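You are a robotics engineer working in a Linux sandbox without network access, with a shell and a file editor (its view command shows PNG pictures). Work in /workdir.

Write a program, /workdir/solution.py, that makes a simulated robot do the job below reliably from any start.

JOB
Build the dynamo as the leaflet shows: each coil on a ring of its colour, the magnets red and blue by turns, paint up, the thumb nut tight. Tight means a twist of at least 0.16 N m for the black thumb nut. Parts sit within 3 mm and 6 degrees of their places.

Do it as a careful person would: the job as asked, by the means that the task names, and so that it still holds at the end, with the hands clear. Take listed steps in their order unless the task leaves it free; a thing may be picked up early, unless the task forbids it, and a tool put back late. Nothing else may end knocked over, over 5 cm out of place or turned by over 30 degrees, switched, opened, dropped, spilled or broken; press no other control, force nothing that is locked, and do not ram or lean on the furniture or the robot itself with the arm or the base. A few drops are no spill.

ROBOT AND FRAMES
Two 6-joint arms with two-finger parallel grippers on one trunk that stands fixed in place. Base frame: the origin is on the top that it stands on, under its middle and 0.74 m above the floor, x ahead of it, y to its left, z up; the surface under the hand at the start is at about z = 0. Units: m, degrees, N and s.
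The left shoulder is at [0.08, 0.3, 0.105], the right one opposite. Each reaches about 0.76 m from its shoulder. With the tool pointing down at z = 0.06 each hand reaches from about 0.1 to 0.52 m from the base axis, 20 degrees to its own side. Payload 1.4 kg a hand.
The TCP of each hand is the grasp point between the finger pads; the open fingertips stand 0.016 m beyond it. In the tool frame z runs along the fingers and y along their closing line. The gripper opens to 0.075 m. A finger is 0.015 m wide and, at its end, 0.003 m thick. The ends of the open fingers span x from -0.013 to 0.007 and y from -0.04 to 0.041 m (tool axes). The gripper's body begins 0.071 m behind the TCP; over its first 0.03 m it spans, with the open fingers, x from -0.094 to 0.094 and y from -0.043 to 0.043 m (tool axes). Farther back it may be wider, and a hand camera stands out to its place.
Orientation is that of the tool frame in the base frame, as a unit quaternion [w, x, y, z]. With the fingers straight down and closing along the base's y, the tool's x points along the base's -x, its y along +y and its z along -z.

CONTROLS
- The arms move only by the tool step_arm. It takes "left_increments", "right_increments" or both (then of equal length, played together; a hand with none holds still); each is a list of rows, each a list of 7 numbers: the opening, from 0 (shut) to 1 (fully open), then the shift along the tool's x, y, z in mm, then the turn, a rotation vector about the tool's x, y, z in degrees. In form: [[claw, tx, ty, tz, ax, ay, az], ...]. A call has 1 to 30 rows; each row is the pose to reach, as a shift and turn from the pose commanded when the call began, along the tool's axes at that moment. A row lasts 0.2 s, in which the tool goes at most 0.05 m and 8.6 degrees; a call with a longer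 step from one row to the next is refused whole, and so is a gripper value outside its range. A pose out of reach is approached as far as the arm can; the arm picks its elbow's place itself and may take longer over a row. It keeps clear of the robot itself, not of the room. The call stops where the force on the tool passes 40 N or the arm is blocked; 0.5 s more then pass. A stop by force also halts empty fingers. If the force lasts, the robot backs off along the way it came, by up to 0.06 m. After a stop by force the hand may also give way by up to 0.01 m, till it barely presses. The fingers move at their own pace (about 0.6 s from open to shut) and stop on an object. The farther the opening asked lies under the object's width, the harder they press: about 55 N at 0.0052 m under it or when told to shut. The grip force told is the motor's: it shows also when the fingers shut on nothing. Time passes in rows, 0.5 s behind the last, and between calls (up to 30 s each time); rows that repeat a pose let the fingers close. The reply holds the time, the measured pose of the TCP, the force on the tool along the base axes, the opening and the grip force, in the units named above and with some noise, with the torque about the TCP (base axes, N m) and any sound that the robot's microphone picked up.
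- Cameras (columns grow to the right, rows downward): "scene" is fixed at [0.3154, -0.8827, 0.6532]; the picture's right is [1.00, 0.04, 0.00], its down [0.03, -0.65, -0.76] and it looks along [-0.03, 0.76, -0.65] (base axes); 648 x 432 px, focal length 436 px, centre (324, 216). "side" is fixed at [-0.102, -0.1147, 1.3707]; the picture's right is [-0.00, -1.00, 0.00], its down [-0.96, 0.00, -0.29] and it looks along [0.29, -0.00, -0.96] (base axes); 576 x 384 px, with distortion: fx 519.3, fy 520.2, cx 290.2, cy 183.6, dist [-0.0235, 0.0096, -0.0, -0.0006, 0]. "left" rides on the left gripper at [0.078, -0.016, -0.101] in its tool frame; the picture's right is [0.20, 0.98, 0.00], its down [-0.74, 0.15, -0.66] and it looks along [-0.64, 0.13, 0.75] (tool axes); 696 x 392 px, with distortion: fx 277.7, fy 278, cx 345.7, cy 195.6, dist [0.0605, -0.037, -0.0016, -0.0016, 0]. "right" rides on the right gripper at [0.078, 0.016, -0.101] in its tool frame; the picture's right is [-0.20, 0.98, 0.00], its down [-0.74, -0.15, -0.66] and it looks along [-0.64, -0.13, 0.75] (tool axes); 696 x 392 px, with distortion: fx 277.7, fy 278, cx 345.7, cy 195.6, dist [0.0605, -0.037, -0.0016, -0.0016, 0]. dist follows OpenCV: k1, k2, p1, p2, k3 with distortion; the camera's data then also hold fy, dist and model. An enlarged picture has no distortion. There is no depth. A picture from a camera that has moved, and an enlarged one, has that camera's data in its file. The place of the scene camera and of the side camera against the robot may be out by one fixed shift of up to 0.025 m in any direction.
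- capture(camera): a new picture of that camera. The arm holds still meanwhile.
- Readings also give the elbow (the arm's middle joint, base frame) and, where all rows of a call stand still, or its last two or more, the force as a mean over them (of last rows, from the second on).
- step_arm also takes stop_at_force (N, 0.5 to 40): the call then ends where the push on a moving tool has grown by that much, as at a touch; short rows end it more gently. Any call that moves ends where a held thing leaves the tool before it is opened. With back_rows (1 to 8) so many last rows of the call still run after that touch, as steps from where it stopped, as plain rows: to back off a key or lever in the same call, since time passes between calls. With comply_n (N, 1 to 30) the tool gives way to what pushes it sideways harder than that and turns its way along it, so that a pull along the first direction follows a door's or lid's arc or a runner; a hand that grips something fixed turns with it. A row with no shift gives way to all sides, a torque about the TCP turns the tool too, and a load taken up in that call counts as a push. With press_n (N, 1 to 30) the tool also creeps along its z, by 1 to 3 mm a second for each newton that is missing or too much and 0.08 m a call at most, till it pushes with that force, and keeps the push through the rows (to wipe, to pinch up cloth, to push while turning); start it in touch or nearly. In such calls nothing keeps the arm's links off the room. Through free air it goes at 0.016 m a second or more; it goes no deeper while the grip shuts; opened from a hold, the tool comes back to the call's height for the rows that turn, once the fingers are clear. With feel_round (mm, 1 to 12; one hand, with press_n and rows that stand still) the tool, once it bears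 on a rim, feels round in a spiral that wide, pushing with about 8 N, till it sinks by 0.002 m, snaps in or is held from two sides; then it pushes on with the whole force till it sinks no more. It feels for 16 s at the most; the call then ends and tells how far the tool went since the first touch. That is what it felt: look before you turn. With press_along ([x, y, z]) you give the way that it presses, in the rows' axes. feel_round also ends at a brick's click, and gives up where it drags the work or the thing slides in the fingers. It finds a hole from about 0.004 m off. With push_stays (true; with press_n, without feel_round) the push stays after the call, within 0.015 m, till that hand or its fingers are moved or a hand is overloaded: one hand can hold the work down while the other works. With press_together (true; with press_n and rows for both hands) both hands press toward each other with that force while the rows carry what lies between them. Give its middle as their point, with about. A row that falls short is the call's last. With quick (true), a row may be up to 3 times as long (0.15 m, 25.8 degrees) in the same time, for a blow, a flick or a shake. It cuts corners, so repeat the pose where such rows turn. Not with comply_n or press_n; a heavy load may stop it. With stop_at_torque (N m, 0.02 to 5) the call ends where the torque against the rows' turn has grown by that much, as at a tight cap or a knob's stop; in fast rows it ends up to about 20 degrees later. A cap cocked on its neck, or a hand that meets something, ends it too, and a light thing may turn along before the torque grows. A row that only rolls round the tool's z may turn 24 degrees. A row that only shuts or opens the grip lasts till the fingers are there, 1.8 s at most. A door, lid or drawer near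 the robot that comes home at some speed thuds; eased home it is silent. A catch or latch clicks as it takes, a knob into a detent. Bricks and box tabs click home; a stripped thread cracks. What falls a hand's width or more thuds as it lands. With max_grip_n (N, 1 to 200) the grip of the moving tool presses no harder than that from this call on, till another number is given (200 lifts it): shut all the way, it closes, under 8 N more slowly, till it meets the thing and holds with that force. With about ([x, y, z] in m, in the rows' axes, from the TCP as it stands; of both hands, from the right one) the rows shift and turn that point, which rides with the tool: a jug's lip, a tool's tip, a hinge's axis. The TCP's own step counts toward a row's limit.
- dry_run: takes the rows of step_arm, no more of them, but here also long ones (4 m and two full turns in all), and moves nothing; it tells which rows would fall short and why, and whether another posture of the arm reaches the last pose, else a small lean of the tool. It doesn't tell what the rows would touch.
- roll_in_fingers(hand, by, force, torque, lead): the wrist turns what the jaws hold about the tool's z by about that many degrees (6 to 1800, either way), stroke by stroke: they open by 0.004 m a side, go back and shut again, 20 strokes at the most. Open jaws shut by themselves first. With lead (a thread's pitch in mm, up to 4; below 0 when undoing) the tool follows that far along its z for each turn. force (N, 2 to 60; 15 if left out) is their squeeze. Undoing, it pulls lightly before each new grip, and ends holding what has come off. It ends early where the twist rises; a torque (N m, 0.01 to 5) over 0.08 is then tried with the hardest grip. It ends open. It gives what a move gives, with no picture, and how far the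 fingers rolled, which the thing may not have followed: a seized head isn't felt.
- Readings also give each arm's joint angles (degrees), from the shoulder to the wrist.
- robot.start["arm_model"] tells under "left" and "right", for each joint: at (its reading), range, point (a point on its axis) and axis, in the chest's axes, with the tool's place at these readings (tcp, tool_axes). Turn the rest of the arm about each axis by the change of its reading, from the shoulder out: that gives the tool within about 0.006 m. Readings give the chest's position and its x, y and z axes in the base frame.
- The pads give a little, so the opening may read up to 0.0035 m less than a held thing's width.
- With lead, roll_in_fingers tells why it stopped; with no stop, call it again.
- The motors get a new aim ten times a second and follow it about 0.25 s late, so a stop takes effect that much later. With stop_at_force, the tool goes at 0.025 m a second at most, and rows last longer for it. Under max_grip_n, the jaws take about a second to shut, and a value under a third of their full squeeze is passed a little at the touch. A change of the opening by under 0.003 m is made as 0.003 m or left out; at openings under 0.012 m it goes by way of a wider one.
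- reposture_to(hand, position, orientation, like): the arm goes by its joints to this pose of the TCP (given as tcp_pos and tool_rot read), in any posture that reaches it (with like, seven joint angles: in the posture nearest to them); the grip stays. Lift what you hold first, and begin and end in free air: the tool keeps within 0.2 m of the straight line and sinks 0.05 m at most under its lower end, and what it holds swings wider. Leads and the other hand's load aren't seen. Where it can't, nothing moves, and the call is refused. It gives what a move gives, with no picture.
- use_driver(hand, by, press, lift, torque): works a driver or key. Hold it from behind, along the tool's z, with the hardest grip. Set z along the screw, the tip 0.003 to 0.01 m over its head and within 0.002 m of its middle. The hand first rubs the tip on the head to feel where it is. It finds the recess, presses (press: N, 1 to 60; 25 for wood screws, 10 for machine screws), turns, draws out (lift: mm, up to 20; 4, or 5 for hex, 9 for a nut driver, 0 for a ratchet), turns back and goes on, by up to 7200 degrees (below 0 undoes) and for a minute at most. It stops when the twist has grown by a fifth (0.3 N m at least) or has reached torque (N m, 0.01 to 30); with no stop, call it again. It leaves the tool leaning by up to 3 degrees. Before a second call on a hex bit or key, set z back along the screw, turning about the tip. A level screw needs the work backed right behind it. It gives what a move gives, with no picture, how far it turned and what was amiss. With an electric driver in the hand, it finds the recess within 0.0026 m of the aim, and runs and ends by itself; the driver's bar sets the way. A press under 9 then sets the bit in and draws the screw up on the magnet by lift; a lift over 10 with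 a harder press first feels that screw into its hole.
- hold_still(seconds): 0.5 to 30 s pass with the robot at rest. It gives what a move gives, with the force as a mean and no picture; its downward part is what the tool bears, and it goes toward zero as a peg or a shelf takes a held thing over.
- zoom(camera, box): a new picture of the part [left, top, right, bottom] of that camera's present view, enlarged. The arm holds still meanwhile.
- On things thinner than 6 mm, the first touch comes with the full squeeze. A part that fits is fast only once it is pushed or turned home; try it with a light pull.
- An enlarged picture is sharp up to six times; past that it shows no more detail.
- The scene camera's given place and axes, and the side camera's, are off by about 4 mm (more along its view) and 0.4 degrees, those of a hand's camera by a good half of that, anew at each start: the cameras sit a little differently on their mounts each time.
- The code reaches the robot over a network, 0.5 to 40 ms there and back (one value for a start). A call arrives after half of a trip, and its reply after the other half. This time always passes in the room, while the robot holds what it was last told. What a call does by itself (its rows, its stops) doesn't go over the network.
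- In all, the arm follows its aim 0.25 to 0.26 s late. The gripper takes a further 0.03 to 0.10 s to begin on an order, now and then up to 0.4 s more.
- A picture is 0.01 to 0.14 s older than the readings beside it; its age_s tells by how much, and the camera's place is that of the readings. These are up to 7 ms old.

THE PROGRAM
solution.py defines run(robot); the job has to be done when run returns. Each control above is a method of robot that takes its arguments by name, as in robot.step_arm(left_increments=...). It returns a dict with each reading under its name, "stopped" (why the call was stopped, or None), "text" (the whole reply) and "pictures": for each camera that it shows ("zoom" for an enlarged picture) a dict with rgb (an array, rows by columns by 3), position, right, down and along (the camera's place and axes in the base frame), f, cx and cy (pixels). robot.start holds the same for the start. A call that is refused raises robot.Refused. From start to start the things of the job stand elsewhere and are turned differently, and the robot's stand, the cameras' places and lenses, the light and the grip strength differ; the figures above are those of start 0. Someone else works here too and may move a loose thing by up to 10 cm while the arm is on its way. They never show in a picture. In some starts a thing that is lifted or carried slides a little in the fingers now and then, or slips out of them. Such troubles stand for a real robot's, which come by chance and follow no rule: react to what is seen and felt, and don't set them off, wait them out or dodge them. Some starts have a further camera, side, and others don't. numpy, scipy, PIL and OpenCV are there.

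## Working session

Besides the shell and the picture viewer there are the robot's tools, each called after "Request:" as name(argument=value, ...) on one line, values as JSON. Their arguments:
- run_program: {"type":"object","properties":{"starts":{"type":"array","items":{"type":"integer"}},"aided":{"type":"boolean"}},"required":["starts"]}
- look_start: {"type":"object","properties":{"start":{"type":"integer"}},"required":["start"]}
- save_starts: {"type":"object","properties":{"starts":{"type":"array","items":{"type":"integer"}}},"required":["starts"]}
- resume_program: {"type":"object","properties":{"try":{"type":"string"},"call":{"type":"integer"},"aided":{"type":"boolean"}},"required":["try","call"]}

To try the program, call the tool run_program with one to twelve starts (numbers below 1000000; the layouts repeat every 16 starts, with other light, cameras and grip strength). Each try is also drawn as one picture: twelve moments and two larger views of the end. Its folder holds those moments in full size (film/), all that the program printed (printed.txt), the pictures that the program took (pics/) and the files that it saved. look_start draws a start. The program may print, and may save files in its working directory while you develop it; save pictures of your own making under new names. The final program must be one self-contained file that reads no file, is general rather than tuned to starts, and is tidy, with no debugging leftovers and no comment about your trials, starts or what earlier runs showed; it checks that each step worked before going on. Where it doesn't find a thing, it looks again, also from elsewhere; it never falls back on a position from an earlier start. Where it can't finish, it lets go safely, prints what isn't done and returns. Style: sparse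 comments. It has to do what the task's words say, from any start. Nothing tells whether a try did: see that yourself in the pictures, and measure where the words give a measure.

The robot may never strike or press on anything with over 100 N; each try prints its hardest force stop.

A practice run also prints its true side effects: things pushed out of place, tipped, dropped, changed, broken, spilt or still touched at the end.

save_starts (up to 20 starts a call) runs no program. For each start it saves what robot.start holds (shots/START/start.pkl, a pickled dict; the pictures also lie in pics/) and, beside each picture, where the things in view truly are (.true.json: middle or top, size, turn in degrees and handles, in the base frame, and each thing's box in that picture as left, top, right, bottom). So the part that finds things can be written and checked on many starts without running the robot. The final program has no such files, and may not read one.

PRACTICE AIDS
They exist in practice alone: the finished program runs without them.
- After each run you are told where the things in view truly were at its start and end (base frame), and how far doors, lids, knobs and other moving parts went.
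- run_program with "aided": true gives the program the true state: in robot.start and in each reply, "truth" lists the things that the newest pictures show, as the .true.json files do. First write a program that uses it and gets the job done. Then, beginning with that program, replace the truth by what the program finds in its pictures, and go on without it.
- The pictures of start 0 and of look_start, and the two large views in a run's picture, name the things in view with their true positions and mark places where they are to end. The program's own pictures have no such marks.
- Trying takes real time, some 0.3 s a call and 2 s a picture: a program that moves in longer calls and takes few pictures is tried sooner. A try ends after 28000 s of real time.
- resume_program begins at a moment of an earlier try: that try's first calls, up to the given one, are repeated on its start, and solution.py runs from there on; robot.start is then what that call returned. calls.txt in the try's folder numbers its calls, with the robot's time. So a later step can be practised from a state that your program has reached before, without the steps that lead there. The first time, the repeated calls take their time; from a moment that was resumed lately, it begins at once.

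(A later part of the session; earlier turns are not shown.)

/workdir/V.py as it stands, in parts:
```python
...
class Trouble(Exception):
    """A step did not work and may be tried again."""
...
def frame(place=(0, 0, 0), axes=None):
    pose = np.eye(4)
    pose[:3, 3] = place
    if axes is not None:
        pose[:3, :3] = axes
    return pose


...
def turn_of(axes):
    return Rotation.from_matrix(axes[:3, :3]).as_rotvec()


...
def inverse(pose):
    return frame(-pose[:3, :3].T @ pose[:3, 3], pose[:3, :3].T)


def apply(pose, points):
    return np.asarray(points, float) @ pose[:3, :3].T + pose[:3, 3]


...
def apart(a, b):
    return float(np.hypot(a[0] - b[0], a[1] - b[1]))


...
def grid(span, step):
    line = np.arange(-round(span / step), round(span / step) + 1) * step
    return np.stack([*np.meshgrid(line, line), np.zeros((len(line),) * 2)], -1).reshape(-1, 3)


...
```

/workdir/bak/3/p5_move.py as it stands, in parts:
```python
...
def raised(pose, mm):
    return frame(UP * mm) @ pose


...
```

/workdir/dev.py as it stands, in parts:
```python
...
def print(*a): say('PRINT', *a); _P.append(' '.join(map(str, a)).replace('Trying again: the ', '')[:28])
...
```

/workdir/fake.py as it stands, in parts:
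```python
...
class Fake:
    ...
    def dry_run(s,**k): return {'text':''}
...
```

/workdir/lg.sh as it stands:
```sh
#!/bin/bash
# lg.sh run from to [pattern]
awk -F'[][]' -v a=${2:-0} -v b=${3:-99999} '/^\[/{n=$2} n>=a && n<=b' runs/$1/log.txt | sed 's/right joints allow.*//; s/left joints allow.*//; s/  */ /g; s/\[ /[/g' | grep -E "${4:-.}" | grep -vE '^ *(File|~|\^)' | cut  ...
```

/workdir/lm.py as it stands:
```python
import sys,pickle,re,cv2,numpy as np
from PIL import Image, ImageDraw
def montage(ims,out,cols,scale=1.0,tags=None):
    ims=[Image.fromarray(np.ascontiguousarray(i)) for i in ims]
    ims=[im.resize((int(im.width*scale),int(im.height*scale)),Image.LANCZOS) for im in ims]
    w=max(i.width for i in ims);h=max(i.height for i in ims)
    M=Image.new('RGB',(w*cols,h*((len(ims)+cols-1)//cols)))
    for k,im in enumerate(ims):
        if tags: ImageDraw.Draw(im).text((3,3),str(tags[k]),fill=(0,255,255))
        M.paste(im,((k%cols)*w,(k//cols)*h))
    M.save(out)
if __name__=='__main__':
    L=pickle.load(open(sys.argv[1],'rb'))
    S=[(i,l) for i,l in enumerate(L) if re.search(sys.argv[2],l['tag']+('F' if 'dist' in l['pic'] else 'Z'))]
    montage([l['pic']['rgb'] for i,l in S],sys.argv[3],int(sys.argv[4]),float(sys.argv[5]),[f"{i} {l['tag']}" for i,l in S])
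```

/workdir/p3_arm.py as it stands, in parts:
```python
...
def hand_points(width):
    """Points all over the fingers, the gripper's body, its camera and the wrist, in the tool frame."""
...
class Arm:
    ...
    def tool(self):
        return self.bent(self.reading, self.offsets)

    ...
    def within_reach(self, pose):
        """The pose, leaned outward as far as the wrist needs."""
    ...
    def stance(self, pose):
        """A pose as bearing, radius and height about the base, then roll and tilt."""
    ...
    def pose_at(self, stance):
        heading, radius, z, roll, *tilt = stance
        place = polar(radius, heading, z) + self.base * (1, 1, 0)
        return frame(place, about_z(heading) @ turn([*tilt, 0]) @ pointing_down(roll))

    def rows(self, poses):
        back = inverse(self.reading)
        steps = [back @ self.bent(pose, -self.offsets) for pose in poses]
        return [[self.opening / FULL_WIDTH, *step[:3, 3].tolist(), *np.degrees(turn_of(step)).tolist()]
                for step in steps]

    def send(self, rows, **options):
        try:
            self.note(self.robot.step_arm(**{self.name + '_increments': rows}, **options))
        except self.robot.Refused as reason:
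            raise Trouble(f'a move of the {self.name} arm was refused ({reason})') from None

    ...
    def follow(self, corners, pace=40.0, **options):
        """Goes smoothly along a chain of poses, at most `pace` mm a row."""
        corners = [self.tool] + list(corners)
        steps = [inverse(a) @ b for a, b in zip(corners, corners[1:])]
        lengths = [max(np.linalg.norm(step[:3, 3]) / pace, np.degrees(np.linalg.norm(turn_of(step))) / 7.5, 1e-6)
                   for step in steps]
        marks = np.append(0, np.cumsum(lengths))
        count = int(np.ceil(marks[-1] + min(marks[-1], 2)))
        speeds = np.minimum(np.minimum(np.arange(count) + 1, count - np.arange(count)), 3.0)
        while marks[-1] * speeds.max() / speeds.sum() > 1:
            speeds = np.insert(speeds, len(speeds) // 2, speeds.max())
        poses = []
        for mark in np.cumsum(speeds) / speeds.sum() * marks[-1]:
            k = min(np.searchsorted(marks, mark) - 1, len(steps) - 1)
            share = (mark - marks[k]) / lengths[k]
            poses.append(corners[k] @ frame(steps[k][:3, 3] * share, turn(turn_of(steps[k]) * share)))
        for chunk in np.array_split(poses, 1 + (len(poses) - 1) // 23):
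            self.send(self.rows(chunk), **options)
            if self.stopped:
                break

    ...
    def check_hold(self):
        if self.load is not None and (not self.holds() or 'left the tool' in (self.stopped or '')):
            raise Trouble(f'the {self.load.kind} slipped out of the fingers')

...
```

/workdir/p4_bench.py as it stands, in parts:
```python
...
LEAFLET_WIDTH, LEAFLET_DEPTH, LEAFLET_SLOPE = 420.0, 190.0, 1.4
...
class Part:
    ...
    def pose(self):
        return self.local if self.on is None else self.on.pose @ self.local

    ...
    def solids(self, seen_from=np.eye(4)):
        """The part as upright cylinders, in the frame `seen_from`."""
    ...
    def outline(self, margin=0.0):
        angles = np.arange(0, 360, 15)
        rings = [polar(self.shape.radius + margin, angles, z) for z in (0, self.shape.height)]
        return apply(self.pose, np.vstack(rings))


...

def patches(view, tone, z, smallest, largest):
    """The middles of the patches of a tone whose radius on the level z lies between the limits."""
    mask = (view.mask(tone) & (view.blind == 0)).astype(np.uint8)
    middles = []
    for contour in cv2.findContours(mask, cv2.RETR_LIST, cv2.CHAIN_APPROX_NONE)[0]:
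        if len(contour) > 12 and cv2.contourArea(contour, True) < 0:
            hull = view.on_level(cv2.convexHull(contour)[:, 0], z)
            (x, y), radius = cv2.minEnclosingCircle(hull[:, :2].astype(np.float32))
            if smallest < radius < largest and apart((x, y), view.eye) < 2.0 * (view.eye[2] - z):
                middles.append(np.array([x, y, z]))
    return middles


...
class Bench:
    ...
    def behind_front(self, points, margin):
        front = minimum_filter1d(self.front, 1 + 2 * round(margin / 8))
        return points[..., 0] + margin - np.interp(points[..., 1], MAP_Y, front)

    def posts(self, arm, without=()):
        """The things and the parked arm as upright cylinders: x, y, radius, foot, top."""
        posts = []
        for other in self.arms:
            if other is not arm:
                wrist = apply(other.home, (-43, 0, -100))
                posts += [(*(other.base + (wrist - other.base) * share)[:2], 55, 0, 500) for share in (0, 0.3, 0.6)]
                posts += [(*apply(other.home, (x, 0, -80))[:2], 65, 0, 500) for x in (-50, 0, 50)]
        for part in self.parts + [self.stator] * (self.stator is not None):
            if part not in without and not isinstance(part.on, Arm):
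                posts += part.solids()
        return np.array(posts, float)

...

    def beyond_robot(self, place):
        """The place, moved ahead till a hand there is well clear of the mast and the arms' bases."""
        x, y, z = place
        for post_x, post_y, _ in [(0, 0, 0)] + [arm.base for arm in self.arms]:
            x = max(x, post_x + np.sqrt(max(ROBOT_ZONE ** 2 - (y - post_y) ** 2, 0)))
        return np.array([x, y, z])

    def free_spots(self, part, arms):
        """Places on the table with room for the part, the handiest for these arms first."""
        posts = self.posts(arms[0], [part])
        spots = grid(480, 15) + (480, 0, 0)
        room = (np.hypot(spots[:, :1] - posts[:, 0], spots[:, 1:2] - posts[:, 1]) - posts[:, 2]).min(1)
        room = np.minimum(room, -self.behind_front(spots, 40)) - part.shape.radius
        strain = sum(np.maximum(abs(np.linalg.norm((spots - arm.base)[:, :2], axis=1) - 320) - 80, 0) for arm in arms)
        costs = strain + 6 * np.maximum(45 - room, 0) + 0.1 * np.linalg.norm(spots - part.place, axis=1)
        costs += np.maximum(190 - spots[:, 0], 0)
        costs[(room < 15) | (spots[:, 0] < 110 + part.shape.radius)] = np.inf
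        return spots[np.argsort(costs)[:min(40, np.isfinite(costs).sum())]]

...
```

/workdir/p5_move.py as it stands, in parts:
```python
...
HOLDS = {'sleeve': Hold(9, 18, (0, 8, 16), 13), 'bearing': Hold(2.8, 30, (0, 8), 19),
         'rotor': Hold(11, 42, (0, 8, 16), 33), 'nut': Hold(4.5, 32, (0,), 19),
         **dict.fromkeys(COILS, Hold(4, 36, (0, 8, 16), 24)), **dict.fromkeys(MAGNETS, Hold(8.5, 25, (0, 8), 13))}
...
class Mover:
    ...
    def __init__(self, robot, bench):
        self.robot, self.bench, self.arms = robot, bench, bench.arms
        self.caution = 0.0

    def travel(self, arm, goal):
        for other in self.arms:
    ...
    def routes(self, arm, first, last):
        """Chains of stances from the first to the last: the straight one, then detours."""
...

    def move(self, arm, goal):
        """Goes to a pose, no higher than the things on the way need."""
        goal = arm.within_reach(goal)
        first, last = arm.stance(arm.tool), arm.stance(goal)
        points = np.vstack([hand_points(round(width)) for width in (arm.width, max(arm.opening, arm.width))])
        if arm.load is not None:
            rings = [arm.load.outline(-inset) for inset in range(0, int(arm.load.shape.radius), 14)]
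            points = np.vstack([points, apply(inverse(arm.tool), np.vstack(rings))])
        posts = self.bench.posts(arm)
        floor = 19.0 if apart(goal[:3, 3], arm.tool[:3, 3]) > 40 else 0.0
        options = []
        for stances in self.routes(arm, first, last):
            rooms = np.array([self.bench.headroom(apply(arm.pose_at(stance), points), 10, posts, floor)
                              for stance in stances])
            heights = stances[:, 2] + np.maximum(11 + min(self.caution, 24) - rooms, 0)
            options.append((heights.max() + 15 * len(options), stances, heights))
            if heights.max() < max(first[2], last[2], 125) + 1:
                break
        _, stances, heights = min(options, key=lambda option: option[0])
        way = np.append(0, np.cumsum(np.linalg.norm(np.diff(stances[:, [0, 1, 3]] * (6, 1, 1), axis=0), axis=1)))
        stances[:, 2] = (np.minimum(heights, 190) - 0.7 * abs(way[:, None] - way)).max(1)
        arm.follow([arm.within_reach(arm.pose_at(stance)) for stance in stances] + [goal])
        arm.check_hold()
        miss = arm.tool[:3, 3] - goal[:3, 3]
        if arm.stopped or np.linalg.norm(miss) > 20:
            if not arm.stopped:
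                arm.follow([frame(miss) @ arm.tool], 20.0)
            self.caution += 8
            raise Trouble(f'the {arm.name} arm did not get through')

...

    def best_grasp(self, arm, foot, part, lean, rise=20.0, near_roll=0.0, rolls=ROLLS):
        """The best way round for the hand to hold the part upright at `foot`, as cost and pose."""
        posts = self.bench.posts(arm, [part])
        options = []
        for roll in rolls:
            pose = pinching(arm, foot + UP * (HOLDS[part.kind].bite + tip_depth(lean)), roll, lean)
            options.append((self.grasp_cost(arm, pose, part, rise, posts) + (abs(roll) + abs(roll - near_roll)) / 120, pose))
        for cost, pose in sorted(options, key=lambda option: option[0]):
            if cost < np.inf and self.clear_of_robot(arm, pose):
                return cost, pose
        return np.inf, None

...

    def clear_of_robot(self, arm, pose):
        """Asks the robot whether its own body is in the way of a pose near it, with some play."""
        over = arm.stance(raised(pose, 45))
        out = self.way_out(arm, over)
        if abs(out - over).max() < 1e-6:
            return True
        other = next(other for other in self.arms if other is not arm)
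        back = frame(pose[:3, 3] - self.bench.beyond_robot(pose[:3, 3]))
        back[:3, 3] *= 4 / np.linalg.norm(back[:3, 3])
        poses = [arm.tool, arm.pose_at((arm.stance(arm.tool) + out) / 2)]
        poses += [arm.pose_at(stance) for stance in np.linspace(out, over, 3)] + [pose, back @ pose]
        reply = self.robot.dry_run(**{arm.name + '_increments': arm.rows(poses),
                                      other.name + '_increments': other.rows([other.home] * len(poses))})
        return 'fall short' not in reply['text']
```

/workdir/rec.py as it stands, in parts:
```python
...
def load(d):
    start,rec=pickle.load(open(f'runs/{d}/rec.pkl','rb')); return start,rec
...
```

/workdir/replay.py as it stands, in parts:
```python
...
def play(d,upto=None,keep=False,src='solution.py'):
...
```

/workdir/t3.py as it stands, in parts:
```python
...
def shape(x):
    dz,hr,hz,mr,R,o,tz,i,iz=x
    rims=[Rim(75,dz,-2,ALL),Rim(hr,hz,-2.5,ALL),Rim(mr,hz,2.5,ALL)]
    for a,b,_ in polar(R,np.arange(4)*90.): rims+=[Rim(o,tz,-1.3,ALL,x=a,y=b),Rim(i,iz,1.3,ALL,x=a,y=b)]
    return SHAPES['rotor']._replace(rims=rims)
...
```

```bash
cd /workdir && cat x_dry.py; cat rec.py | head -30; python3 - <<'E'
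import pickle
s=pickle.load(open('shots/0/start.pkl','rb'))
print(s['arm_model']['left'])
E
```

```text
def _build(self):
    import time
    out = []
    for arm in self.arms:
        arm.opening = 40.0
    self.move(self.right, self.right.home); self.move(self.left, self.left.home)
    cases = [('red', (77, 18, 0), self.right, (70, 330, 130, 60, 0, 0)), ('red', (77, 18, 0), self.left, (-68, 330, 130, -60, 0, 0)),
             ('yellow', (138, 249, 0), self.left, (-33, 230, 130, 0, 0, 0)), ('yellow', (138, 249, 0), self.right, (62, 380, 130, 0, 0, 0))]
    for kind, foot, arm, st in cases:
        foot = np.array(foot, float); arm.opening = HOLDS[kind].width + 12
        self.move(arm, arm.pose_at(st))
        out.append(f'== {kind} {arm.name}')
        for lean in (-40, -30, -15, 0, 15, 30, 42):
            line = []
            for roll in (-110, -90, -60, -30, 0, 30, 60, 90, 110):
                pose = grasp_at(arm, foot, HOLDS[kind], roll, lean)
                if arm.spare(pose) < 0: line.append('  . '); continue
                first, last = arm.stance(arm.tool), arm.stance(raised(pose, 40))
                r = self.robot.dry_run(**{arm.name + '_increments': arm.rows([arm.pose_at((first + last) / 2), raised(pose, 40), pose])})['text']
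                say(kind, arm.name, lean, roll, r)
                import re
                m = re.search(r'row 3 \(([0-9.]+)', r)
                line.append(' OK ' if 'row 3' not in r else (f'{float(m.group(1))*1000:4.0f}' if m else '  X '))
            out.append(f'{lean:4d} ' + ' '.join(line))
        self.move(arm, arm.home)
    say('\n'.join(out))
Job.build = _build
import pickle,cv2,sys,numpy as np
from lm import montage
def load(d):
    start,rec=pickle.load(open(f'runs/{d}/rec.pkl','rb')); return start,rec
def pic(r):
    p=dict(list(r['pictures'].values())[0]); p['rgb']=cv2.imdecode(p['rgb'],1); return p
class Done(BaseException): pass
class Replay:
    replay=True
    class Refused(Exception): pass
    def __init__(s,d,upto=None): s.start,s.rec=load(d); s.i=0; s.upto=upto
    def __getattr__(s,name):
        def call(**kw):
            if s.i>=len(s.rec) or s.i==s.upto: raise Done('end')
            n,k,r=s.rec[s.i]
            if n!=name: raise Done(f'diverged at {s.i+1}: {name} vs {n}')
            s.i+=1
            if isinstance(r,str): raise s.Refused(r)
            r=dict(r); r['pictures']={c:{**p,'rgb':cv2.imdecode(p['rgb'],1)} for c,p in r.get('pictures',{}).items()}
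            return r
        return call
if __name__=='__main__':
    # rec.py out cols scale run:1,2,3 run:capture ...
    ims=[];tags=[]
    for a in sys.argv[4:]:
        d,sel=a.split(':'); st,rec=load(d)
        if sel in('capture','zoom'): idx=[i+1 for i,x in enumerate(rec) if x[0]==sel]
        else:
            idx=[]
            for t in sel.split(','):
{'at': [0.23, 25.02, 0.0, 71.29, 83.49, 89.64, 0.48], 'range': [[-148.0, 173.0], [-88.0, 118.0], [0.0, 0.0], [2.0, 175.0], [-88.0, 88.0], [2.0, 178.0], [-118.0, 118.0]], 'point': [[0.06, 0.3, -0.0409], [0.08, 0.2999, 0.0], [0.08, 0.2999, 0.0], [0.1917, 0.2994, 0.2393], [0.4418, 0.2984, 0.272], [0.4815, 0.2983, 0.1981], [0.4421, 0.2982, 0.1627]], 'axis': [[0.0, 0.0, -1.0], [0.0041, 1.0, 0.0], [0.0, 0.0, 0.0], [0.0041, 1.0, 0.0], [0.0041, 1.0, 0.0], [1.0, -0.0041, 0.0034], [-0.0033, 0.0063, 1.0]], 'slides': [False, False, False, False, False, False, False], 'tcp': [0.3986, 0.2972, 0.0315], 'tool_axes': [[-1.0, -0.0043, -0.0033], [-0.0042, 1.0, -0.0063], [0.0033, -0.0063, -1.0]]}
```

```bash
cd /workdir && n=$(grep -n "force" runs/019_start94/log.txt | grep -v stop_at_force | head -3); echo "$n" | cut -c1-250; grep -n ">> tamp" runs/019_start94/log.txt; grep -c ">> tamp" runs/01[589]_start*/log.txt
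```

```text
307:[268]     step l 3 [  0.25  -0.3    0.86 -19.86   0.19  -0.06  -0.14]  -> [299.1  -8.1  84.4] F [-0.2  0.3  1.7] w 18.6 t 372.2 stopped in row 2 (left hand): the force on the tool passed its limit at 42 N (the readings are from after the stop); t
300:[261] >> tamp left bearing seat(rotor,[ 0.  0. 19.])
runs/015_start19/log.txt:2
runs/015_start30/log.txt:0
runs/015_start33/log.txt:0
runs/015_start38/log.txt:0
runs/015_start39/log.txt:0
runs/015_start4/log.txt:0
runs/015_start40/log.txt:0
runs/015_start42/log.txt:1
runs/015_start47/log.txt:1
runs/015_start48/log.txt:1
runs/015_start5/log.txt:0
runs/015_start9/log.txt:0
runs/018_start64/log.txt:1
runs/018_start65/log.txt:1
runs/018_start66/log.txt:1
runs/018_start67/log.txt:1
runs/018_start68/log.txt:0
runs/018_start69/log.txt:0
runs/018_start72/log.txt:0
runs/018_start73/log.txt:0
runs/018_start76/log.txt:0
runs/018_start77/log.txt:0
runs/018_start78/log.txt:0
runs/018_start79/log.txt:0
runs/019_start70/log.txt:0
runs/019_start71/log.txt:1
runs/019_start74/log.txt:1
runs/019_start75/log.txt:0
runs/019_start86/log.txt:0
runs/019_start87/log.txt:1
runs/019_start90/log.txt:0
runs/019_start91/log.txt:0
runs/019_start92/log.txt:0
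runs/019_start93/log.txt:0
runs/019_start94/log.txt:1
runs/019_start95/log.txt:0
```

```bash
cd /workdir && W=420 ./lg.sh 019_start94 250 278; for r in 019_start71 019_start74 019_start87 018_start64 018_start65 018_start66 018_start67; do echo == $r; grep -A9 ">> tamp" runs/$r/log.txt | grep step | tail -3 | sed 's/  */ /g' | cut -c1-170; done
```

```text
[250] step l 16 [0. -379.53 -252.59 -83.38 0.2 -1.31 0.52] -> [299. -7.9 100. ] F [2.6 -5. 1.3] w 28.9 t 353.5 
[251] << look_in_hand left fit([298.97 -10.6 81.29] tilt [0.25 0.19] yaw -1.0 q 1.00/0.88 n 192) local [-1.44 0.06 17.61] [-1.35 0.09]
[252] << sight rotor [300.96 -10.07 37.4 ] tilt [-0.22 -0.13] yaw -14.6 q 0.97 n 625 moved 1.23 held [-2.07 -1.38 42.78] tilt [0.44 0.55]
[253] step l 7 [0. 0.83 2.35 0.46 -0. 0. 0. ] -> [301.4 -7.1 101.6] F [0.7 -0.7 1. ] w 28.9 t 356.1 
[254] << sight rotor [301.43 -9.86 36.49] tilt [-0.08 0.03] yaw -14.5 q 0.96 n 616 moved 0.84 held [-0.86 -0.84 44.89] tilt [0.32 0.43]
[255] step l 7 [0. 0.54 0.89 2.19 -0. 0. 0. ] -> [302.6 -6.9 99.3] F [-0.2 -1.9 0.7] w 28.9 t 358.4 
[256] << sight rotor [301.15 -10.2 36.16] tilt [-0.11 0.06] yaw -14.6 q 0.97 n 616 moved 0.47 held [0.18 -0.34 42.8 ] tilt [0.34 0.43]
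[256] >> push_in left seat(rotor,[0. 0. 19.]) [301.17 -10.16 55.16] tilt [-0.11 0.06] yaw -14.6 False
[257] step l 7 [0. 0.72 -0.04 21.79 -0. 0. 0. ] {'stop_at_force': 14.0} -> [302.1 -7.7 80.6] F [0.7 -3.9 9.5] w 28.9 t 360.7 
[257] << push_in = True
[258] step l 1 [0.53 0. 0. 0. 0. 0. 0. ] -> [301.5 -8.3 81.3] F [-0.3 0.3 -0.4] w 39.9 t 362.4 
[259] step l 4 [0.53 -0.85 -0.09 -31.99 -0. -0. 0. ] -> [303.1 -7. 108.5] F [-2.9 4.3 -2.3] w 39.9 t 363.8 
[260] << sight rotor [300.98 -10.34 36.17] tilt [-0.06 0.07] yaw -14.7 q 0.97 n 707 moved 0.36
[261] << see_in_seat left bearing seat(rotor,[0. 0. 19.]) = [-0.34 -1.76 3.12] tilt [-5.7 2.49] yaw -0.1 fit([300.24 -11.93 58.3 ] tilt [-4.94 3.92] yaw -14.8 q 1.00/0.91 n 167)
[261] >> tamp left bearing seat(rotor,[0. 0. 19.])
[262] step l 1 [0.25 -1.43 -1.11 10.36 -0.13 1.44 0. ] -> [302.3 -8. 99.3] F [-2.5 3.3 -0.9] w 18.6 t 365.1 
[263] << sight rotor [299.71 -11.26 36.06] tilt [-0.01 -0.02] yaw -14.9 q 0.96 n 659 moved 0.59
[264] step l 7 [0.25 -1.48 -1.65 1.04 -0.17 -0.28 -0.19] -> [299.8 -9.9 97.4] F [0.3 -1.4 1.1] w 18.6 t 367.4 
[265] << sight rotor [301.11 -10.48 36.24] tilt [-0.2 0.04] yaw -14.7 q 0.96 n 650 moved 0.4
[266] step l 7 [0.25 1.35 2.58 -1.26 -0.13 -0.22 0.19] -> [302.5 -8.3 99.1] F [0.7 -1.2 1. ] w 18.6 t 369.6 
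[267] step l 6 [0.25 -0.28 -0.17 18.73 -0.13 -0.22 0.19] {'stop_at_force': 14.0} -> [301.7 -8.3 82.8] F [2. -3.6 7.4] w 18.6 t 371.4 
[268] step l 3 [0.25 -0.3 0.86 -19.86 0.19 -0.06 -0.14] -> [299.1 -8.1 84.4] F [-0.2 0.3 1.7] w 18.6 t 372.2 stopped in row 2 (left hand): the force on the tool passed its limit at 42 N (the readings are from after the stop); the commanded pose is now the measured one stops so far: 1, the hardest at 42 N
[269] step l 1 [0.67 0. 0. 0. 0. 0. 0. ] -> [300.4 -7.5 83.4] F [-2.5 2.4 -2.2] w 49.8 t 373.1 stops so far: 1, the hardest at 42 N
[270] << sight rotor [299.26 -10.87 36.13] tilt [-0.13 0.04] yaw -14.9 q 0.96 n 708 moved 0.76
[271] << see_in_seat left bearing seat(rotor,[0. 0. 19.]) = [0.86 -0.35 -1.5 ] tilt [0.01 0. ] yaw -0.0 fit([300.01 -11.39 53.63] tilt [-0.12 0.04] yaw -14.9 q 0.99/0.99 n 157)
[271] << mount = bearing@[300.6 -10.8 55. ]
[271] >> mount red seat(rotor,[55. 0. 4.])
[271] << plan red@[248.4 -141.1 -0. ] seat(rotor,[55. 0. 4.]) = (right, 0, [353.77 -24.96 64.3 ] tilt [180. 0.] yaw -156.9)
[271] >> pick right red@[248.4 -141.1 -0. ] 0 -20.00
[272] step l 15 [0.67 306.96 -1.01 -70.5 -0.64 0.18 -92.14] -> [298. 299.8 151.7] F [3. 0.1 1.2] w 49.8 t 377.4 stops so far: 1, the hardest at 42 N
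[273] step r 9 [0.51 88.41 201.86 101.41 -1.96 -0.54 -32.05] -> [248.9 -135.9 43.6] F [0.6 -0.9 1.5] w 36.9 t 380.2 stops so far: 1, the hardest at 42 N
[274] << close_look right red@[245.6 -141.5 0.2] fit([245.9 -141.34 0.39] tilt [-0.22 0.08] yaw 0.0 q 0.98/0.99 n 116)
[275] step r 3 [0.51 1.78 -0.18 17.35 0.02 -0.02 0.12] {'stop_at_force': 22} -> [248.4 -137.1 27. ] F [-0.3 -0.6 1.3] w 36.9 t 381.8 stops so far: 1, the hardest at 42 N
[276] step r 1 [0.51 0.3 0.5 2.07 -0. -0. 0. ] -> [248.1 -137.5 24.9] F [0.1 0.3 1.6] w 36.9 t 382.5 stops so far: 1, the hardest at 42 N
[277] step r 1 [0. 0. 0. 0. 0. 0. 0.] {'max_grip_n': 30.0} -> [247.8 -136.8 24.2] F [-0.2 0.2 0.5] w 23.9 t 383.8 stops so far: 1, the hardest at 42 N
[278] << look_in_hand right fit([246.27 -141.49 0.28] tilt [-0.19 0.12] yaw -0.2 q 0.92/0.94 n 116) local [-0.85 -0.06 24.43] [-0.04 0.19]
== 019_start71
[261] step l 6 [ 0.25 1.02 0.04 16.3 -0.22 -0.06 0.09] {'stop_at_force': 14.0} -> [251.4 -60.3 82.5] F [ 1.5 -5.3 4.6] w 18.8 t 333.4 
[262] step l 3 [ 0.25 -0.91 0.1 -19.37 0.07 0.11 -0.07] -> [252.4 -61.1 100.5] F [-2.9 5.9 -2.5] w 18.8 t 334.5 
[263] step l 1 [0.67 0. 0. 0. 0. 0. 0. ] -> [252.1 -61.5 100.8] F [-0.3 0.1 -0.6] w 50.0 t 335.8 
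== 019_start74
[327] step l 6 [ 0.25 0.41 1.23 15.94 0.15 -0.18 0.14] {'stop_at_force': 14.0} -> [299.6 -15.1 83.1] F [ 2.3 -4.8 7.4] w 18.9 t 413.6 
[328] step l 3 [ 0.25 -0.7 -0.38 -19.74 0.15 0.08 0.14] -> [301. -16.6 100.6] F [-3.1 3. -1.6] w 18.9 t 414.7 
[329] step l 1 [0.67 0. 0. 0. 0. 0. 0. ] -> [301.1 -16.8 100.9] F [ 0.8 -0.5 -0.1] w 49.6 t 416.0 
== 019_start87
[263] step l 6 [ 0.25 0.05 -0.75 19.57 0.09 0.17 0.17] {'stop_at_force': 14.0} -> [250.6 -61.3 81.9] F [ 0.5 -4.8 5.9] w 20.4 t 324.8 
[264] step l 3 [ 0.25 -0.5 0.46 -20.23 0.25 0.14 0.01] -> [250.7 -62.8 99.6] F [-1.3 3. -0.9] w 20.4 t 325.9 
[265] step l 1 [0.67 0. 0. 0. 0. 0. 0. ] -> [250.8 -62.9 99.5] F [ 0.3 -0.5 0.3] w 50.4 t 326.8 
== 018_start64
[250] step r 6 [ 0.25 0.59 0.37 18.12 -0.03 0.08 -0.15] {'stop_at_force': 14.0} -> [ 301.1 -107.9 80.3] F [2.7 1.1 7.9] w 18.7 t 310.4 
[251] step r 3 [ 0.25 -0.1 0.09 -20.07 0.04 0.23 -0.25] -> [ 301.1 -107.4 96.4] F [ 0. -0.6 -1.5] w 18.7 t 311.5 
[252] step r 1 [0.67 0. 0. 0. 0. 0. 0. ] -> [ 301.2 -107.1 96.7] F [ 0.2 -0.8 -1.1] w 49.8 t 312.4 
== 018_start65
[279] step r 6 [ 0.25 0.4 -1.01 18.75 0.04 0.19 0.11] {'stop_at_force': 14.0} -> [ 299.5 -210. 79.2] F [ 1.6 -0.3 9.1] w 18.7 t 323.9 
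[280] step r 3 [ 0.25 -2.59 3.2 -20.15 -0.91 -0.34 0.1 ] -> [ 303.6 -204.1 95.8] F [ 0.1 -0.2 -1.7] w 18.9 t 325.0 
[281] step r 1 [0.67 0. 0. 0. 0. 0. 0. ] -> [ 303.8 -203.2 96.2] F [-0.5 -1. -0.6] w 49.9 t 325.9 
== 018_start66
[260] step l 6 [ 0.25 -0.5 0.25 17.76 -0.1 0.22 0.17] {'stop_at_force': 14.0} -> [252.8 49.2 81. ] F [ 0.2 -1.5 6.7] w 18.9 t 300.8 
[261] step l 3 [ 0.25 -0.42 -0.6 -20.22 -0.09 0.22 -0.09] -> [255. 47.4 97.6] F [-3.2 4.1 -0.3] w 18.9 t 301.9 
[262] step l 1 [0.67 0. 0. 0. 0. 0. 0. ] -> [254.6 47.7 97.3] F [ 2. -1.6 0.5] w 50.0 t 302.9 
== 018_start67
[287] step r 6 [ 0.25 -0.06 -0.25 17.21 0.14 0.14 0.02] {'stop_at_force': 14.0} -> [ 300.3 -112.8 79.8] F [1. 0.7 6.8] w 18.6 t 341.2 
[288] step r 3 [ 0.25 -0.47 -0.18 -20.14 0.03 0.1 -0.09] -> [ 301.1 -111.3 96.5] F [-1.4 -1.5 -1.5] w 18.6 t 342.3 
[289] step r 1 [0.67 0. 0. 0. 0. 0. 0. ] -> [ 302.1 -111.9 97. ] F [-2. -1.9 -0.8] w 49.7 t 343.2 
```

```bash
cd /workdir && mkdir -p bak/7 && cp p*.py dev.py bak/7/ && python3 - <<'E'
import re
p=open('p3_arm.py').read()
old='''        for chunk in np.array_split(poses, 1 + (len(poses) - 1) // 23):
            self.send(self.rows(chunk), **options)
'''
new='''        for chunk in np.array_split(np.arange(len(poses)), 1 + (len(poses) - 1) // 23):
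            self.send(self.rows(poses[max(chunk[0] - 1, 0):chunk[-1] + 1]), **options)
'''
assert old in p; open('p3_arm.py','w').write(p.replace(old,new))

p=open('p4_bench.py').read()
old=p[p.index('    def posts(self, arm, without=()):'):p.index('    def beyond_robot')]
new='''    def things(self, without=()):
        """What stands on the table as upright cylinders: x, y, radius, foot, top."""
        standing = [part for part in self.parts + [self.stator]
                    if part is not None and part not in without and not isinstance(part.on, Arm)]
        return np.array([solid for part in standing for solid in part.solids()], float).reshape(-1, 5)

    def parked_arm(self, arm):
        """The other arm in its parking pose, as upright cylinders."""
        other = next(other for other in self.arms if other is not arm)
        wrist = apply(other.home, (-43, 0, -100))
        posts = [(*(other.base + (wrist - other.base) * share)[:2], 55, 0, 500) for share in (0, 0.3, 0.6)]
        return np.array(posts + [(*apply(other.home, (x, 0, -80))[:2], 65, 0, 500) for x in (-50, 0, 50)], float)

    def posts(self, arm, without=()):
        return np.vstack([self.parked_arm(arm), self.things(without)])

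    def headroom(self, points, margin, posts, floor=0.0):
        """How far the points could sink before they come within `margin` of something below."""
        tops = ((gaps(points, posts) < margin) * posts[:, 4]).max(1, initial=0)
        slope = np.clip(self.behind_front(points, 2 * margin + 8) * LEAFLET_SLOPE, floor, 290)
        return (points[:, 2] - np.maximum(tops, slope)).min()

'''
p=p.replace(old,new)
old='''def patches(view, tone'''
new='''def gaps(points, posts):
    """The level distance from each point to each upright cylinder."""
    return np.hypot(points[:, :1] - posts[:, 0], points[:, 1:2] - posts[:, 1]) - posts[:, 2]


def patches(view, tone'''
p=p.replace(old,new,1)
old='''        posts = self.posts(arms[0], [part])
        spots = grid(480, 15) + (480, 0, 0)
        room = (np.hypot(spots[:, :1] - posts[:, 0], spots[:, 1:2] - posts[:, 1]) - posts[:, 2]).min(1)
'''
new='''        spots = grid(480, 15) + (480, 0, 0)
        room = gaps(spots, self.posts(arms[0], [part])).min(1)
'''
assert old in p; p=p.replace(old,new)
open('p4_bench.py','w').write(p)

p=open('p5_move.py').read()
old=p[p.index('    def move(self, arm, goal):'):p.index('    def best_grasp')]
new='''    def route(self, arm, goal):
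        """A chain of poses to the goal, no higher than the things on the way need."""
        first, last = arm.stance(arm.tool), arm.stance(goal)
        points = np.vstack([hand_points(round(width)) for width in (arm.width, max(arm.opening, arm.width))])
        if arm.load is not None:
            rings = [arm.load.outline(-inset) for inset in range(0, int(arm.load.shape.radius), 14)]
            points = np.vstack([points, apply(inverse(arm.tool), np.vstack(rings))])
        things, parked = self.bench.things(), self.bench.parked_arm(arm)
        floor = 19.0 if apart(goal[:3, 3], arm.tool[:3, 3]) > 40 else 0.0
        options = []
        for stances in self.routes(arm, first, last):
            clouds = [apply(arm.pose_at(stance), points) for stance in stances]
            rooms = np.array([self.bench.headroom(cloud, 10, things, floor) for cloud in clouds])
            heights = stances[:, 2] + np.maximum(11 + min(self.caution, 24) - rooms, 0)
            crowding = max(10 - min(gaps(cloud, parked).min() for cloud in clouds), 0)
            options.append((heights.max() + 10 * crowding + 15 * len(options), stances, heights))
            if not crowding and heights.max() < max(first[2], last[2], 125) + 1:
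                break
        _, stances, heights = min(options, key=lambda option: option[0])
        way = np.append(0, np.cumsum(np.linalg.norm(np.diff(stances[:, [0, 1, 3]] * (6, 1, 1), axis=0), axis=1)))
        stances[:, 2] = (np.minimum(heights, 190) - 0.7 * abs(way[:, None] - way)).max(1)
        return [arm.within_reach(arm.pose_at(stance)) for stance in stances] + [goal]

    def move(self, arm, goal):
        goal = arm.within_reach(goal)
        arm.follow(self.route(arm, goal))
        arm.check_hold()
        miss = arm.tool[:3, 3] - goal[:3, 3]
        if arm.stopped or np.linalg.norm(miss) > 20:
            if arm.stopped:
                self.caution += 8
            else:
                arm.follow([frame(miss) @ arm.tool], 20.0)
            self.dead_ends.append((arm, goal))
            raise Trouble(f'the {arm.name} arm did not get through')

    def grasp_cost(self, arm, pose, part, rise, posts):
        """How tight it is for the joints and among the other things; infinite if it cannot be done."""
        spare = min(arm.spare(pose), arm.spare(raised(pose, rise)))
        if spare > 2.5:
            points = apply(raised(pose, 5), hand_points(HOLDS[part.kind].width + 12))
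            failures = sum(each is arm and apart(goal[:3, 3], pose[:3, 3]) < 25
                           and np.linalg.norm(turn_of(inverse(goal) @ pose)) < 0.5 for each, goal in self.dead_ends)
            for margin, cost in ((14, 0), (9, 1.5), (5, 4), (2, 10)):
                if self.bench.headroom(points, margin, posts) > 0:
                    return cost + max(7 - spare, 0) / 2 + 6 * failures
        return np.inf

'''
p=p.replace(old,new)
p=p.replace("        self.caution = 0.0\n","        self.caution = 0.0\n        self.dead_ends = []\n")
old=p[p.index('    def clear_of_robot'):]
new='''    def clear_of_robot(self, arm, pose):
        """Asks the robot whether its own body is in the way to a pose near it, with some play."""
        back = frame(pose[:3, 3] - self.bench.beyond_robot(pose[:3, 3]))
        if not back[:3, 3].any():
            return True
        back[:3, 3] *= 4 / np.linalg.norm(back[:3, 3])
        other = next(other for other in self.arms if other is not arm)
        way = self.route(arm, arm.within_reach(raised(pose, 35)))
        poses = [arm.tool, *way[::-1][::1 + len(way) // 20][::-1], pose, back @ pose]
        reply = self.robot.dry_run(**{arm.name + '_increments': arm.rows(poses),
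                                      other.name + '_increments': other.rows([other.home] * len(poses))})
        return 'fall short' not in reply['text']
'''
p=p.replace(old,new)
open('p5_move.py','w').write(p)
E
cat build.py; python3 build.py dev.py; export OMP_NUM_THREADS=1; (python3 fake.py 0 1 2 3 4 5 6 7 > v/f1.txt 2>&1 &) ; python3 fake.py 8 9 10 11 12 13 14 15; sleep 20; cat v/f1.txt
```

```text
import sys,glob
parts=[open(f).read().strip('\n') for f in sorted(glob.glob('p[0-9]_*.py'))]
base='\n\n\n'.join(parts)+'\n'
open('V.py','w').write(base)
open('solution.py','w').write(base+''.join('\n\n'+open(f).read() for f in sys.argv[1:]))
Trying again: the nut does not get tight.
Trying again: the nut does not get tight.
8 (30, 'green[508. 189.]') 3s sim 608s gre:l0 whi:l0 yel:l0 gre:l0 whi:l0 yel:l0 sle:l0 bea:r0 rot:r0 bea:l0 red:r0 red:r0 blu:l0 blu:r0 nut:r0
Trying again: the nut does not get tight.
Trying again: the nut does not get tight.
9 (29, 'bearing[387. -80.]') 4s sim 586s gre:r0 whi:r0 yel:l0 gre:l0 whi:r0 yel:l16 sle:r0 bea:r0 rot:r0 bea:r0 red:r0 red:r0 blu:r0 blu:r0 nut:r0
Trying again: the nut does not get tight.
Trying again: the nut does not get tight.
10 (29, 'bearing[467. 257.]') 3s sim 620s gre:l0 whi:l0 yel:l0 gre:l0 whi:l0 yel:l0 sle:l0 bea:l0 rot:r0 bea:l0 red:r0 red:r0 blu:l0 blu:r0 nut:r0
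Trying again: the nut does not get tight.
Trying again: the nut does not get tight.
11 (23, 'yellow[453.  87.]') 4s sim 602s gre:r0 whi:r0 yel:l0 gre:l0 whi:r0 yel:r0 sle:l16 bea:r0 rot:r0 bea:l0 bea:r0 red:r0 red:r0 blu:r0 blu:r0 nut:r0
Trying again: the nut does not get tight.
Trying again: the nut does not get tight.
12 (27, 'yellow[430.  87.]') 4s sim 626s gre:r0 whi:r0 yel:l0 gre:l0 whi:r0 yel:r0 sle:l16 bea:r0 rot:r0 bea:r0 red:r0 red:r0 blu:r0 blu:r0 nut:r0
Trying again: the nut does not get tight.
Trying again: the nut does not get tight.
13 (17, 'bearing[471.  75.]') 3s sim 582s gre:l0 whi:l0 yel:l0 gre:l0 whi:l0 yel:l0 sle:l0 bea:l0 rot:r0 bea:l0 red:r0 red:r0 blu:r0 blu:r0 nut:r0
Trying again: the nut does not get tight.
Trying again: the nut does not get tight.
14 (30, 'green[461. 252.]') 3s sim 591s gre:l0 whi:l0 yel:l0 gre:l0 whi:l0 yel:l0 sle:r0 bea:l0 rot:r0 bea:l0 red:r0 red:r0 blu:r0 blu:r0 nut:r0
Trying again: the nut does not get tight.
Trying again: the nut does not get tight.
15 (27, 'sleeve[475. -39.]') 3s sim 620s gre:l0 whi:l16 yel:l0 gre:l0 whi:l0 yel:l0 sle:r0 bea:l0 rot:r0 bea:l0 red:r0 red:r0 blu:r0 blu:r0 nut:r0
Trying again: the nut does not get tight.
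Trying again: the nut does not get tight.
0 (30, 'yellow[455.  11.]') 3s sim 596s gre:r0 whi:r0 yel:r0 gre:l0 whi:l16 yel:r0 sle:l16 bea:r0 rot:r0 bea:l0 bea:r0 red:r0 red:r0 blu:r0 blu:r0 nut:r0
Trying again: the nut does not get tight.
Trying again: the nut does not get tight.
1 (27, 'bearing[503.  92.]') 4s sim 615s gre:r0 whi:r0 yel:r0 gre:l0 gre:r0 whi:r0 yel:r16 sle:r0 bea:r20 bea:r0 rot:r0 bea:l0 bea:r0 red:r0 red:r0 blu:r0 blu:r0 nut:r0
Trying again: the nut does not get tight.
Trying again: the nut does not get tight.
2 (17, 'bearing[428. 325.]') 4s sim 610s gre:r0 whi:l0 yel:l0 gre:l0 whi:l0 yel:l0 sle:l0 bea:l0 rot:r0 bea:l0 red:l0 red:r0 blu:r0 blu:r0 nut:r0
Trying again: the nut does not get tight.
Trying again: the nut does not get tight.
3 (28, 'white[466.  17.]') 4s sim 640s gre:r0 whi:r0 yel:l0 gre:l0 whi:l16 yel:r0 sle:l16 bea:l0 bea:r0 rot:r0 bea:l0 bea:r0 red:r0 red:r0 blu:r0 blu:r0 nut:r0
Trying again: the nut does not get tight.
Trying again: the nut does not get tight.
4 (30, 'white[448. 179.]') 4s sim 618s gre:l0 whi:l0 yel:l0 gre:l0 whi:l0 yel:l0 sle:l0 bea:l0 rot:r16 bea:l20 bea:l0 red:l0 red:l0 blu:r0 blu:l0 blu:r0 nut:r0 nut:l0
Trying again: the nut does not get tight.
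Trying again: the nut does not get tight.
5 (17, 'sleeve[526. 369.]') 4s sim 599s gre:l0 whi:l0 yel:l0 gre:l0 whi:l0 yel:l0 sle:l0 bea:l0 rot:r16 bea:l0 red:l0 red:l0 blu:l0 blu:r0 nut:r0 nut:l0
Trying again: the nut does not get tight.
Trying again: the nut does not get tight.
6 (29, 'bearing[497. 332.]') 3s sim 631s gre:l0 whi:r0 yel:l0 gre:l0 whi:l0 yel:l0 sle:r0 bea:l0 rot:r0 bea:l0 red:r0 red:r0 blu:r0 blu:r0 nut:r0
Trying again: the nut does not get tight.
Trying again: the nut does not get tight.
7 (28, 'sleeve[421.   9.]') 4s sim 622s gre:r0 whi:r0 yel:r0 gre:l0 whi:l0 yel:l0 sle:r8 bea:r0 rot:r0 bea:l0 red:r0 red:r0 blu:r0 blu:r0 nut:r0
```

```bash
cd /workdir && cat events.py | head -40; grep -h "PRINT Trying" runs/01[589]_start*/log.txt | sed 's/.*PRINT Trying again: //' | sort | uniq -c | sort -rn; cat truth.py; cat x_slip.py
```

```text
# events.py runprefix : from aided runs, things that moved while not held, slips
import sys,glob,pickle,numpy as np
for d in sorted(glob.glob(f'runs/{sys.argv[1]}*')):
    st,R=pickle.load(open(d+'/rec.pkl','rb')); last=None; hands={}; out=[]; prevheld=set()
    for i,(n,k,r) in enumerate(R):
        if isinstance(r,str): continue
        if 'left_tcp_pos' in r: hands={h:np.array(r[h+'_tcp_pos'])*1000 for h in('left','right')}
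        if r.get('stopped') and 'left the tool' in r['stopped']: out.append(f'{i+1}:SLIP')
        T=r.get('truth')
        if not T: continue
        cur=[(t['name'],np.array(t['centre'])*1000,t['tilt']) for t in T if 'leaflet' not in t['name']]
        if last is not None and len(cur)==len(last):
            for j,((a,p,t0),(b,q,t1)) in enumerate(zip(last,cur)):
                near=lambda x,H: min(np.hypot(*(x-h)[:2])+max(h[2]-x[2]-25,0) for h in H.values())<16
                if a==b and (np.linalg.norm(p-q)>2.5 or abs(t1-t0)>3) and not near(q,hands) and not (near(p,lasthands) and np.linalg.norm(p-q)<6 and t1<3):
                    out.append(f"{i+1}:{'_'.join(w[:3] for w in a.split()[:2])} {p.round().astype(int).tolist()}->{q.round().astype(int).tolist()} tilt{t1}")
        elif last is not None: out.append(f'{i+1}:n{len(cur)}')
        last=cur; lasthands=hands
    print(d[5:],' | '.join(out))
      7 the right arm did not get through.
      6 the green is not where it was.
      5 the green slipped out of the fingers.
      2 the yellow is not where it was.
      2 the red slipped out of the fingers.
      2 the bearing is not where it was.
      2 a move of the right arm was refused (row 1 steps farther than a row can; nothing moved).
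      2 a move of the left arm was refused (row 1 steps farther than a row can; nothing moved).
      1 there is no way to take the yellow.
      1 there is no way to take the bearing.
      1 the yellow slipped out of the fingers.
      1 the white is not where it was.
      1 the sleeve has tilted in the fingers.
      1 the rotor is not where it was.
      1 the nut is out of reach.
      1 the fingers missed the white.
      1 the blue is not where it was.
      1 the bearing has tilted in the fingers.
import json,glob,numpy as np
K={'yellow coil':'yellow','green coil':'green','white coil':'white','brass shaft sleeve':'sleeve','rotor bearing':'bearing','magnet rotor':'rotor','red rotor magnet':'red','blue rotor magnet':'blue','black thumb nut':'nut','stator plate':'stator','dynamo leaflet':'leaflet'}
def truth(s):
    T=set()
    for f in glob.glob(f'shots/{s%16}/pics/*.true.json'):
        for t in json.load(open(f))['things']: T.add((K[t['name']],t['centre'][0]*1000,t['centre'][1]*1000))
    return sorted(T)
# dev: let parts fall during the carry, unknown to the program
_ins0 = Job.insert
_DONE = []
def _ins1(J, arm, seat, tool):
    part = arm.load
    if not hasattr(J, 'rng'): J.rng = np.random.default_rng(int(J.stator.place[1] * 1e6) % 99991)
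    rng = J.rng
    if len(_DONE) < 4 and _DONE.count(part.kind) < 1 and rng.random() < (0.17 if part.kind in COILS else 0.4):
        _DONE.append(part.kind)
        goal = apply(seat.on.pose, seat.place)
        spot = part.place + (goal - part.place) * rng.uniform(0.35, 0.95)
        near = apart(spot, J.stator.place) - part.shape.radius
        spot[2] = 20 + (85 if near < 30 else 65 if near < 110 else 45)
        lean = rng.uniform(0, 25)
        pose = frame(spot, pointing_down(bearing_of(spot - arm.base) + rng.uniform(-40, 40), lean))
        J.travel(arm, pose)
        say('SLIP', part.kind, part.middle, 'lean', lean)
        _P.append(f'*{part.kind}')
        arm.grip(arm.width + 12); arm.grip(0.0)
        arm.check_hold()
    return _ins0(J, arm, seat, tool)
Job.insert = _ins1
```

```bash
cd /workdir && grep -n "no way to take\|out of reach\.\|was refused\|fingers missed" runs/01[589]_start*/log.txt | grep PRINT | cut -c1-170; python3 events.py 015 | cut -c1-400
```

```text
runs/015_start33/log.txt:181:[159] PRINT Trying again: there is no way to take the yellow.
runs/015_start33/log.txt:242:[202] PRINT Trying again: there is no way to take the bearing.
runs/015_start4/log.txt:310:[269] PRINT Trying again: a move of the left arm was refused (row 1 steps farther than a row can; nothing moved).
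runs/015_start40/log.txt:141:[123] PRINT Trying again: the fingers missed the white.
runs/015_start48/log.txt:487:[524] PRINT Trying again: the nut is out of reach.
runs/015_start5/log.txt:441:[498] PRINT Trying again: a move of the left arm was refused (row 1 steps farther than a row can; nothing moved).
runs/015_start9/log.txt:423:[406] PRINT Trying again: a move of the right arm was refused (row 1 steps farther than a row can; nothing moved).
runs/019_start70/log.txt:466:[392] PRINT Trying again: a move of the right arm was refused (row 1 steps farther than a row can; nothing moved).
015_start19 124:n15 | 133:n16 | 342:red_rot [357, -107, 47]->[357, -108, 50] tilt2 | 381:blu_rot [300, -55, 48]->[300, -55, 52] tilt3 | 382:blu_rot [300, -55, 52]->[300, -54, 48] tilt0
015_start30 57:gre_coi [234, 146, 9]->[314, 151, 9] tilt0 | 288:rot_bea [303, -10, 59]->[303, -10, 60] tilt4 | 288:mag_rot [303, -10, 49]->[303, -10, 49] tilt4 | 288:rot_bea [303, -10, 40]->[303, -10, 41] tilt4 | 314:rot_bea [303, -10, 60]->[303, -10, 60] tilt0 | 314:red_rot [355, -24, 45]->[355, -23, 49] tilt1 | 357:rot_bea [303, -10, 59]->[303, -10, 60] tilt4 | 357:mag_rot [302, -10, 49]->[303, 
015_start33 287:rot_bea [303, -210, 67]->[303, -210, 59] tilt0 | 320:rot_bea [303, -210, 59]->[303, -210, 60] tilt5 | 320:mag_rot [303, -210, 49]->[303, -210, 50] tilt5 | 320:rot_bea [303, -210, 40]->[303, -210, 41] tilt4
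015_start38 36:SLIP | 36:gre_coi [299, 117, 9]->[335, 79, 16] tilt26 | 142:gre_coi [335, 81, 17]->[179, 81, 19] tilt13 | 143:gre_coi [179, 81, 19]->[186, 85, 12] tilt8 | 144:gre_coi [186, 85, 12]->[186, 84, 9] tilt0 | 242:n15 | 244:n16 | 283:n15 | 290:n16 | 347:n15 | 354:n16 | 386:rot_bea [303, -10, 59]->[303, -10, 60] tilt4 | 386:mag_rot [303, -10, 49]->[303, -10, 50] tilt4 | 386:rot_bea [303, -1
015_start39 156:n15 | 163:n16 | 256:mag_rot [253, -60, 49]->[253, -60, 50] tilt4 | 256:rot_bea [253, -60, 59]->[253, -60, 60] tilt4
015_start4 38:gre_coi [174, 134, 9]->[155, 86, 9] tilt0 | 241:n15 | 247:n16 | 397:blu_rot [307, 145, 48]->[307, 145, 52] tilt3 | 398:blu_rot [307, 145, 52]->[308, 145, 48] tilt0
015_start40 2:n16 | 95:n15 | 97:n16 | 99:n15 | 101:n16 | 234:n15 | 236:n16 | 286:rot_bea [303, -10, 59]->[303, -10, 60] tilt4 | 286:mag_rot [302, -10, 49]->[303, -10, 50] tilt4 | 286:rot_bea [303, -10, 40]->[303, -10, 41] tilt4 | 311:rot_bea [303, -10, 60]->[303, -10, 59] tilt0 | 311:mag_rot [303, -10, 49]->[302, -10, 49] tilt0 | 311:rot_bea [303, -10, 41]->[303, -10, 40] tilt0 | 311:red_rot [356,
015_start42 135:SLIP | 135:gre_coi [114, 158, 9]->[177, 147, 9] tilt0 | 282:n15 | 289:n16 | 334:rot_bea [303, -10, 40]->[303, -10, 41] tilt4 | 334:mag_rot [303, -9, 49]->[303, -10, 49] tilt4 | 334:rot_bea [303, -10, 59]->[303, -10, 60] tilt4
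015_start47 84:n15 | 86:n16 | 207:n15 | 214:n16
015_start48 52:yel_coi [250, 15, 9]->[188, 78, 9] tilt0 | 59:SLIP | 59:gre_coi [139, 37, 10]->[228, 33, 9] tilt0 | 74:SLIP | 74:gre_coi [229, 33, 9]->[246, 23, 9] tilt0 | 123:n15 | 125:n16 | 126:n15 | 127:n16 | 334:rot_bea [303, -110, 40]->[303, -110, 41] tilt4 | 334:mag_rot [302, -109, 49]->[303, -110, 50] tilt4 | 334:rot_bea [303, -110, 59]->[303, -110, 60] tilt4
015_start5 174:n15 | 181:n16 | 226:mag_rot [302, 90, 95]->[303, 88, 86] tilt1 | 228:mag_rot [303, 90, 90]->[303, 90, 49] tilt0 | 268:rot_bea [303, 90, 40]->[303, 90, 41] tilt4 | 268:mag_rot [303, 91, 49]->[303, 91, 49] tilt4 | 268:rot_bea [303, 90, 59]->[303, 90, 60] tilt4 | 445:blu_rot [207, -69, 21]->[207, -70, 8] tilt0 | 463:mag_rot [302, 90, 49]->[303, 90, 49] tilt4 | 463:rot_bea [303, 90, 59]
015_start9 2:n16 | 37:n15 | 38:n16 | 70:whi_coi [280, -63, 46]->[280, -63, 21] tilt0 | 84:yel_coi [374, 130, 9]->[222, -57, 45] tilt0 | 316:red_rot [53, -155, 8]->[50, -154, 8] tilt0 | 343:red_rot [199, -109, 64]->[198, -107, 61] tilt1 | 345:red_rot [308, -112, 47]->[307, -112, 50] tilt2 | 345:red_rot [198, -107, 61]->[198, -106, 47] tilt1 | 388:blu_rot [255, -55, 48]->[255, -55, 51] tilt3 | 389:b
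```

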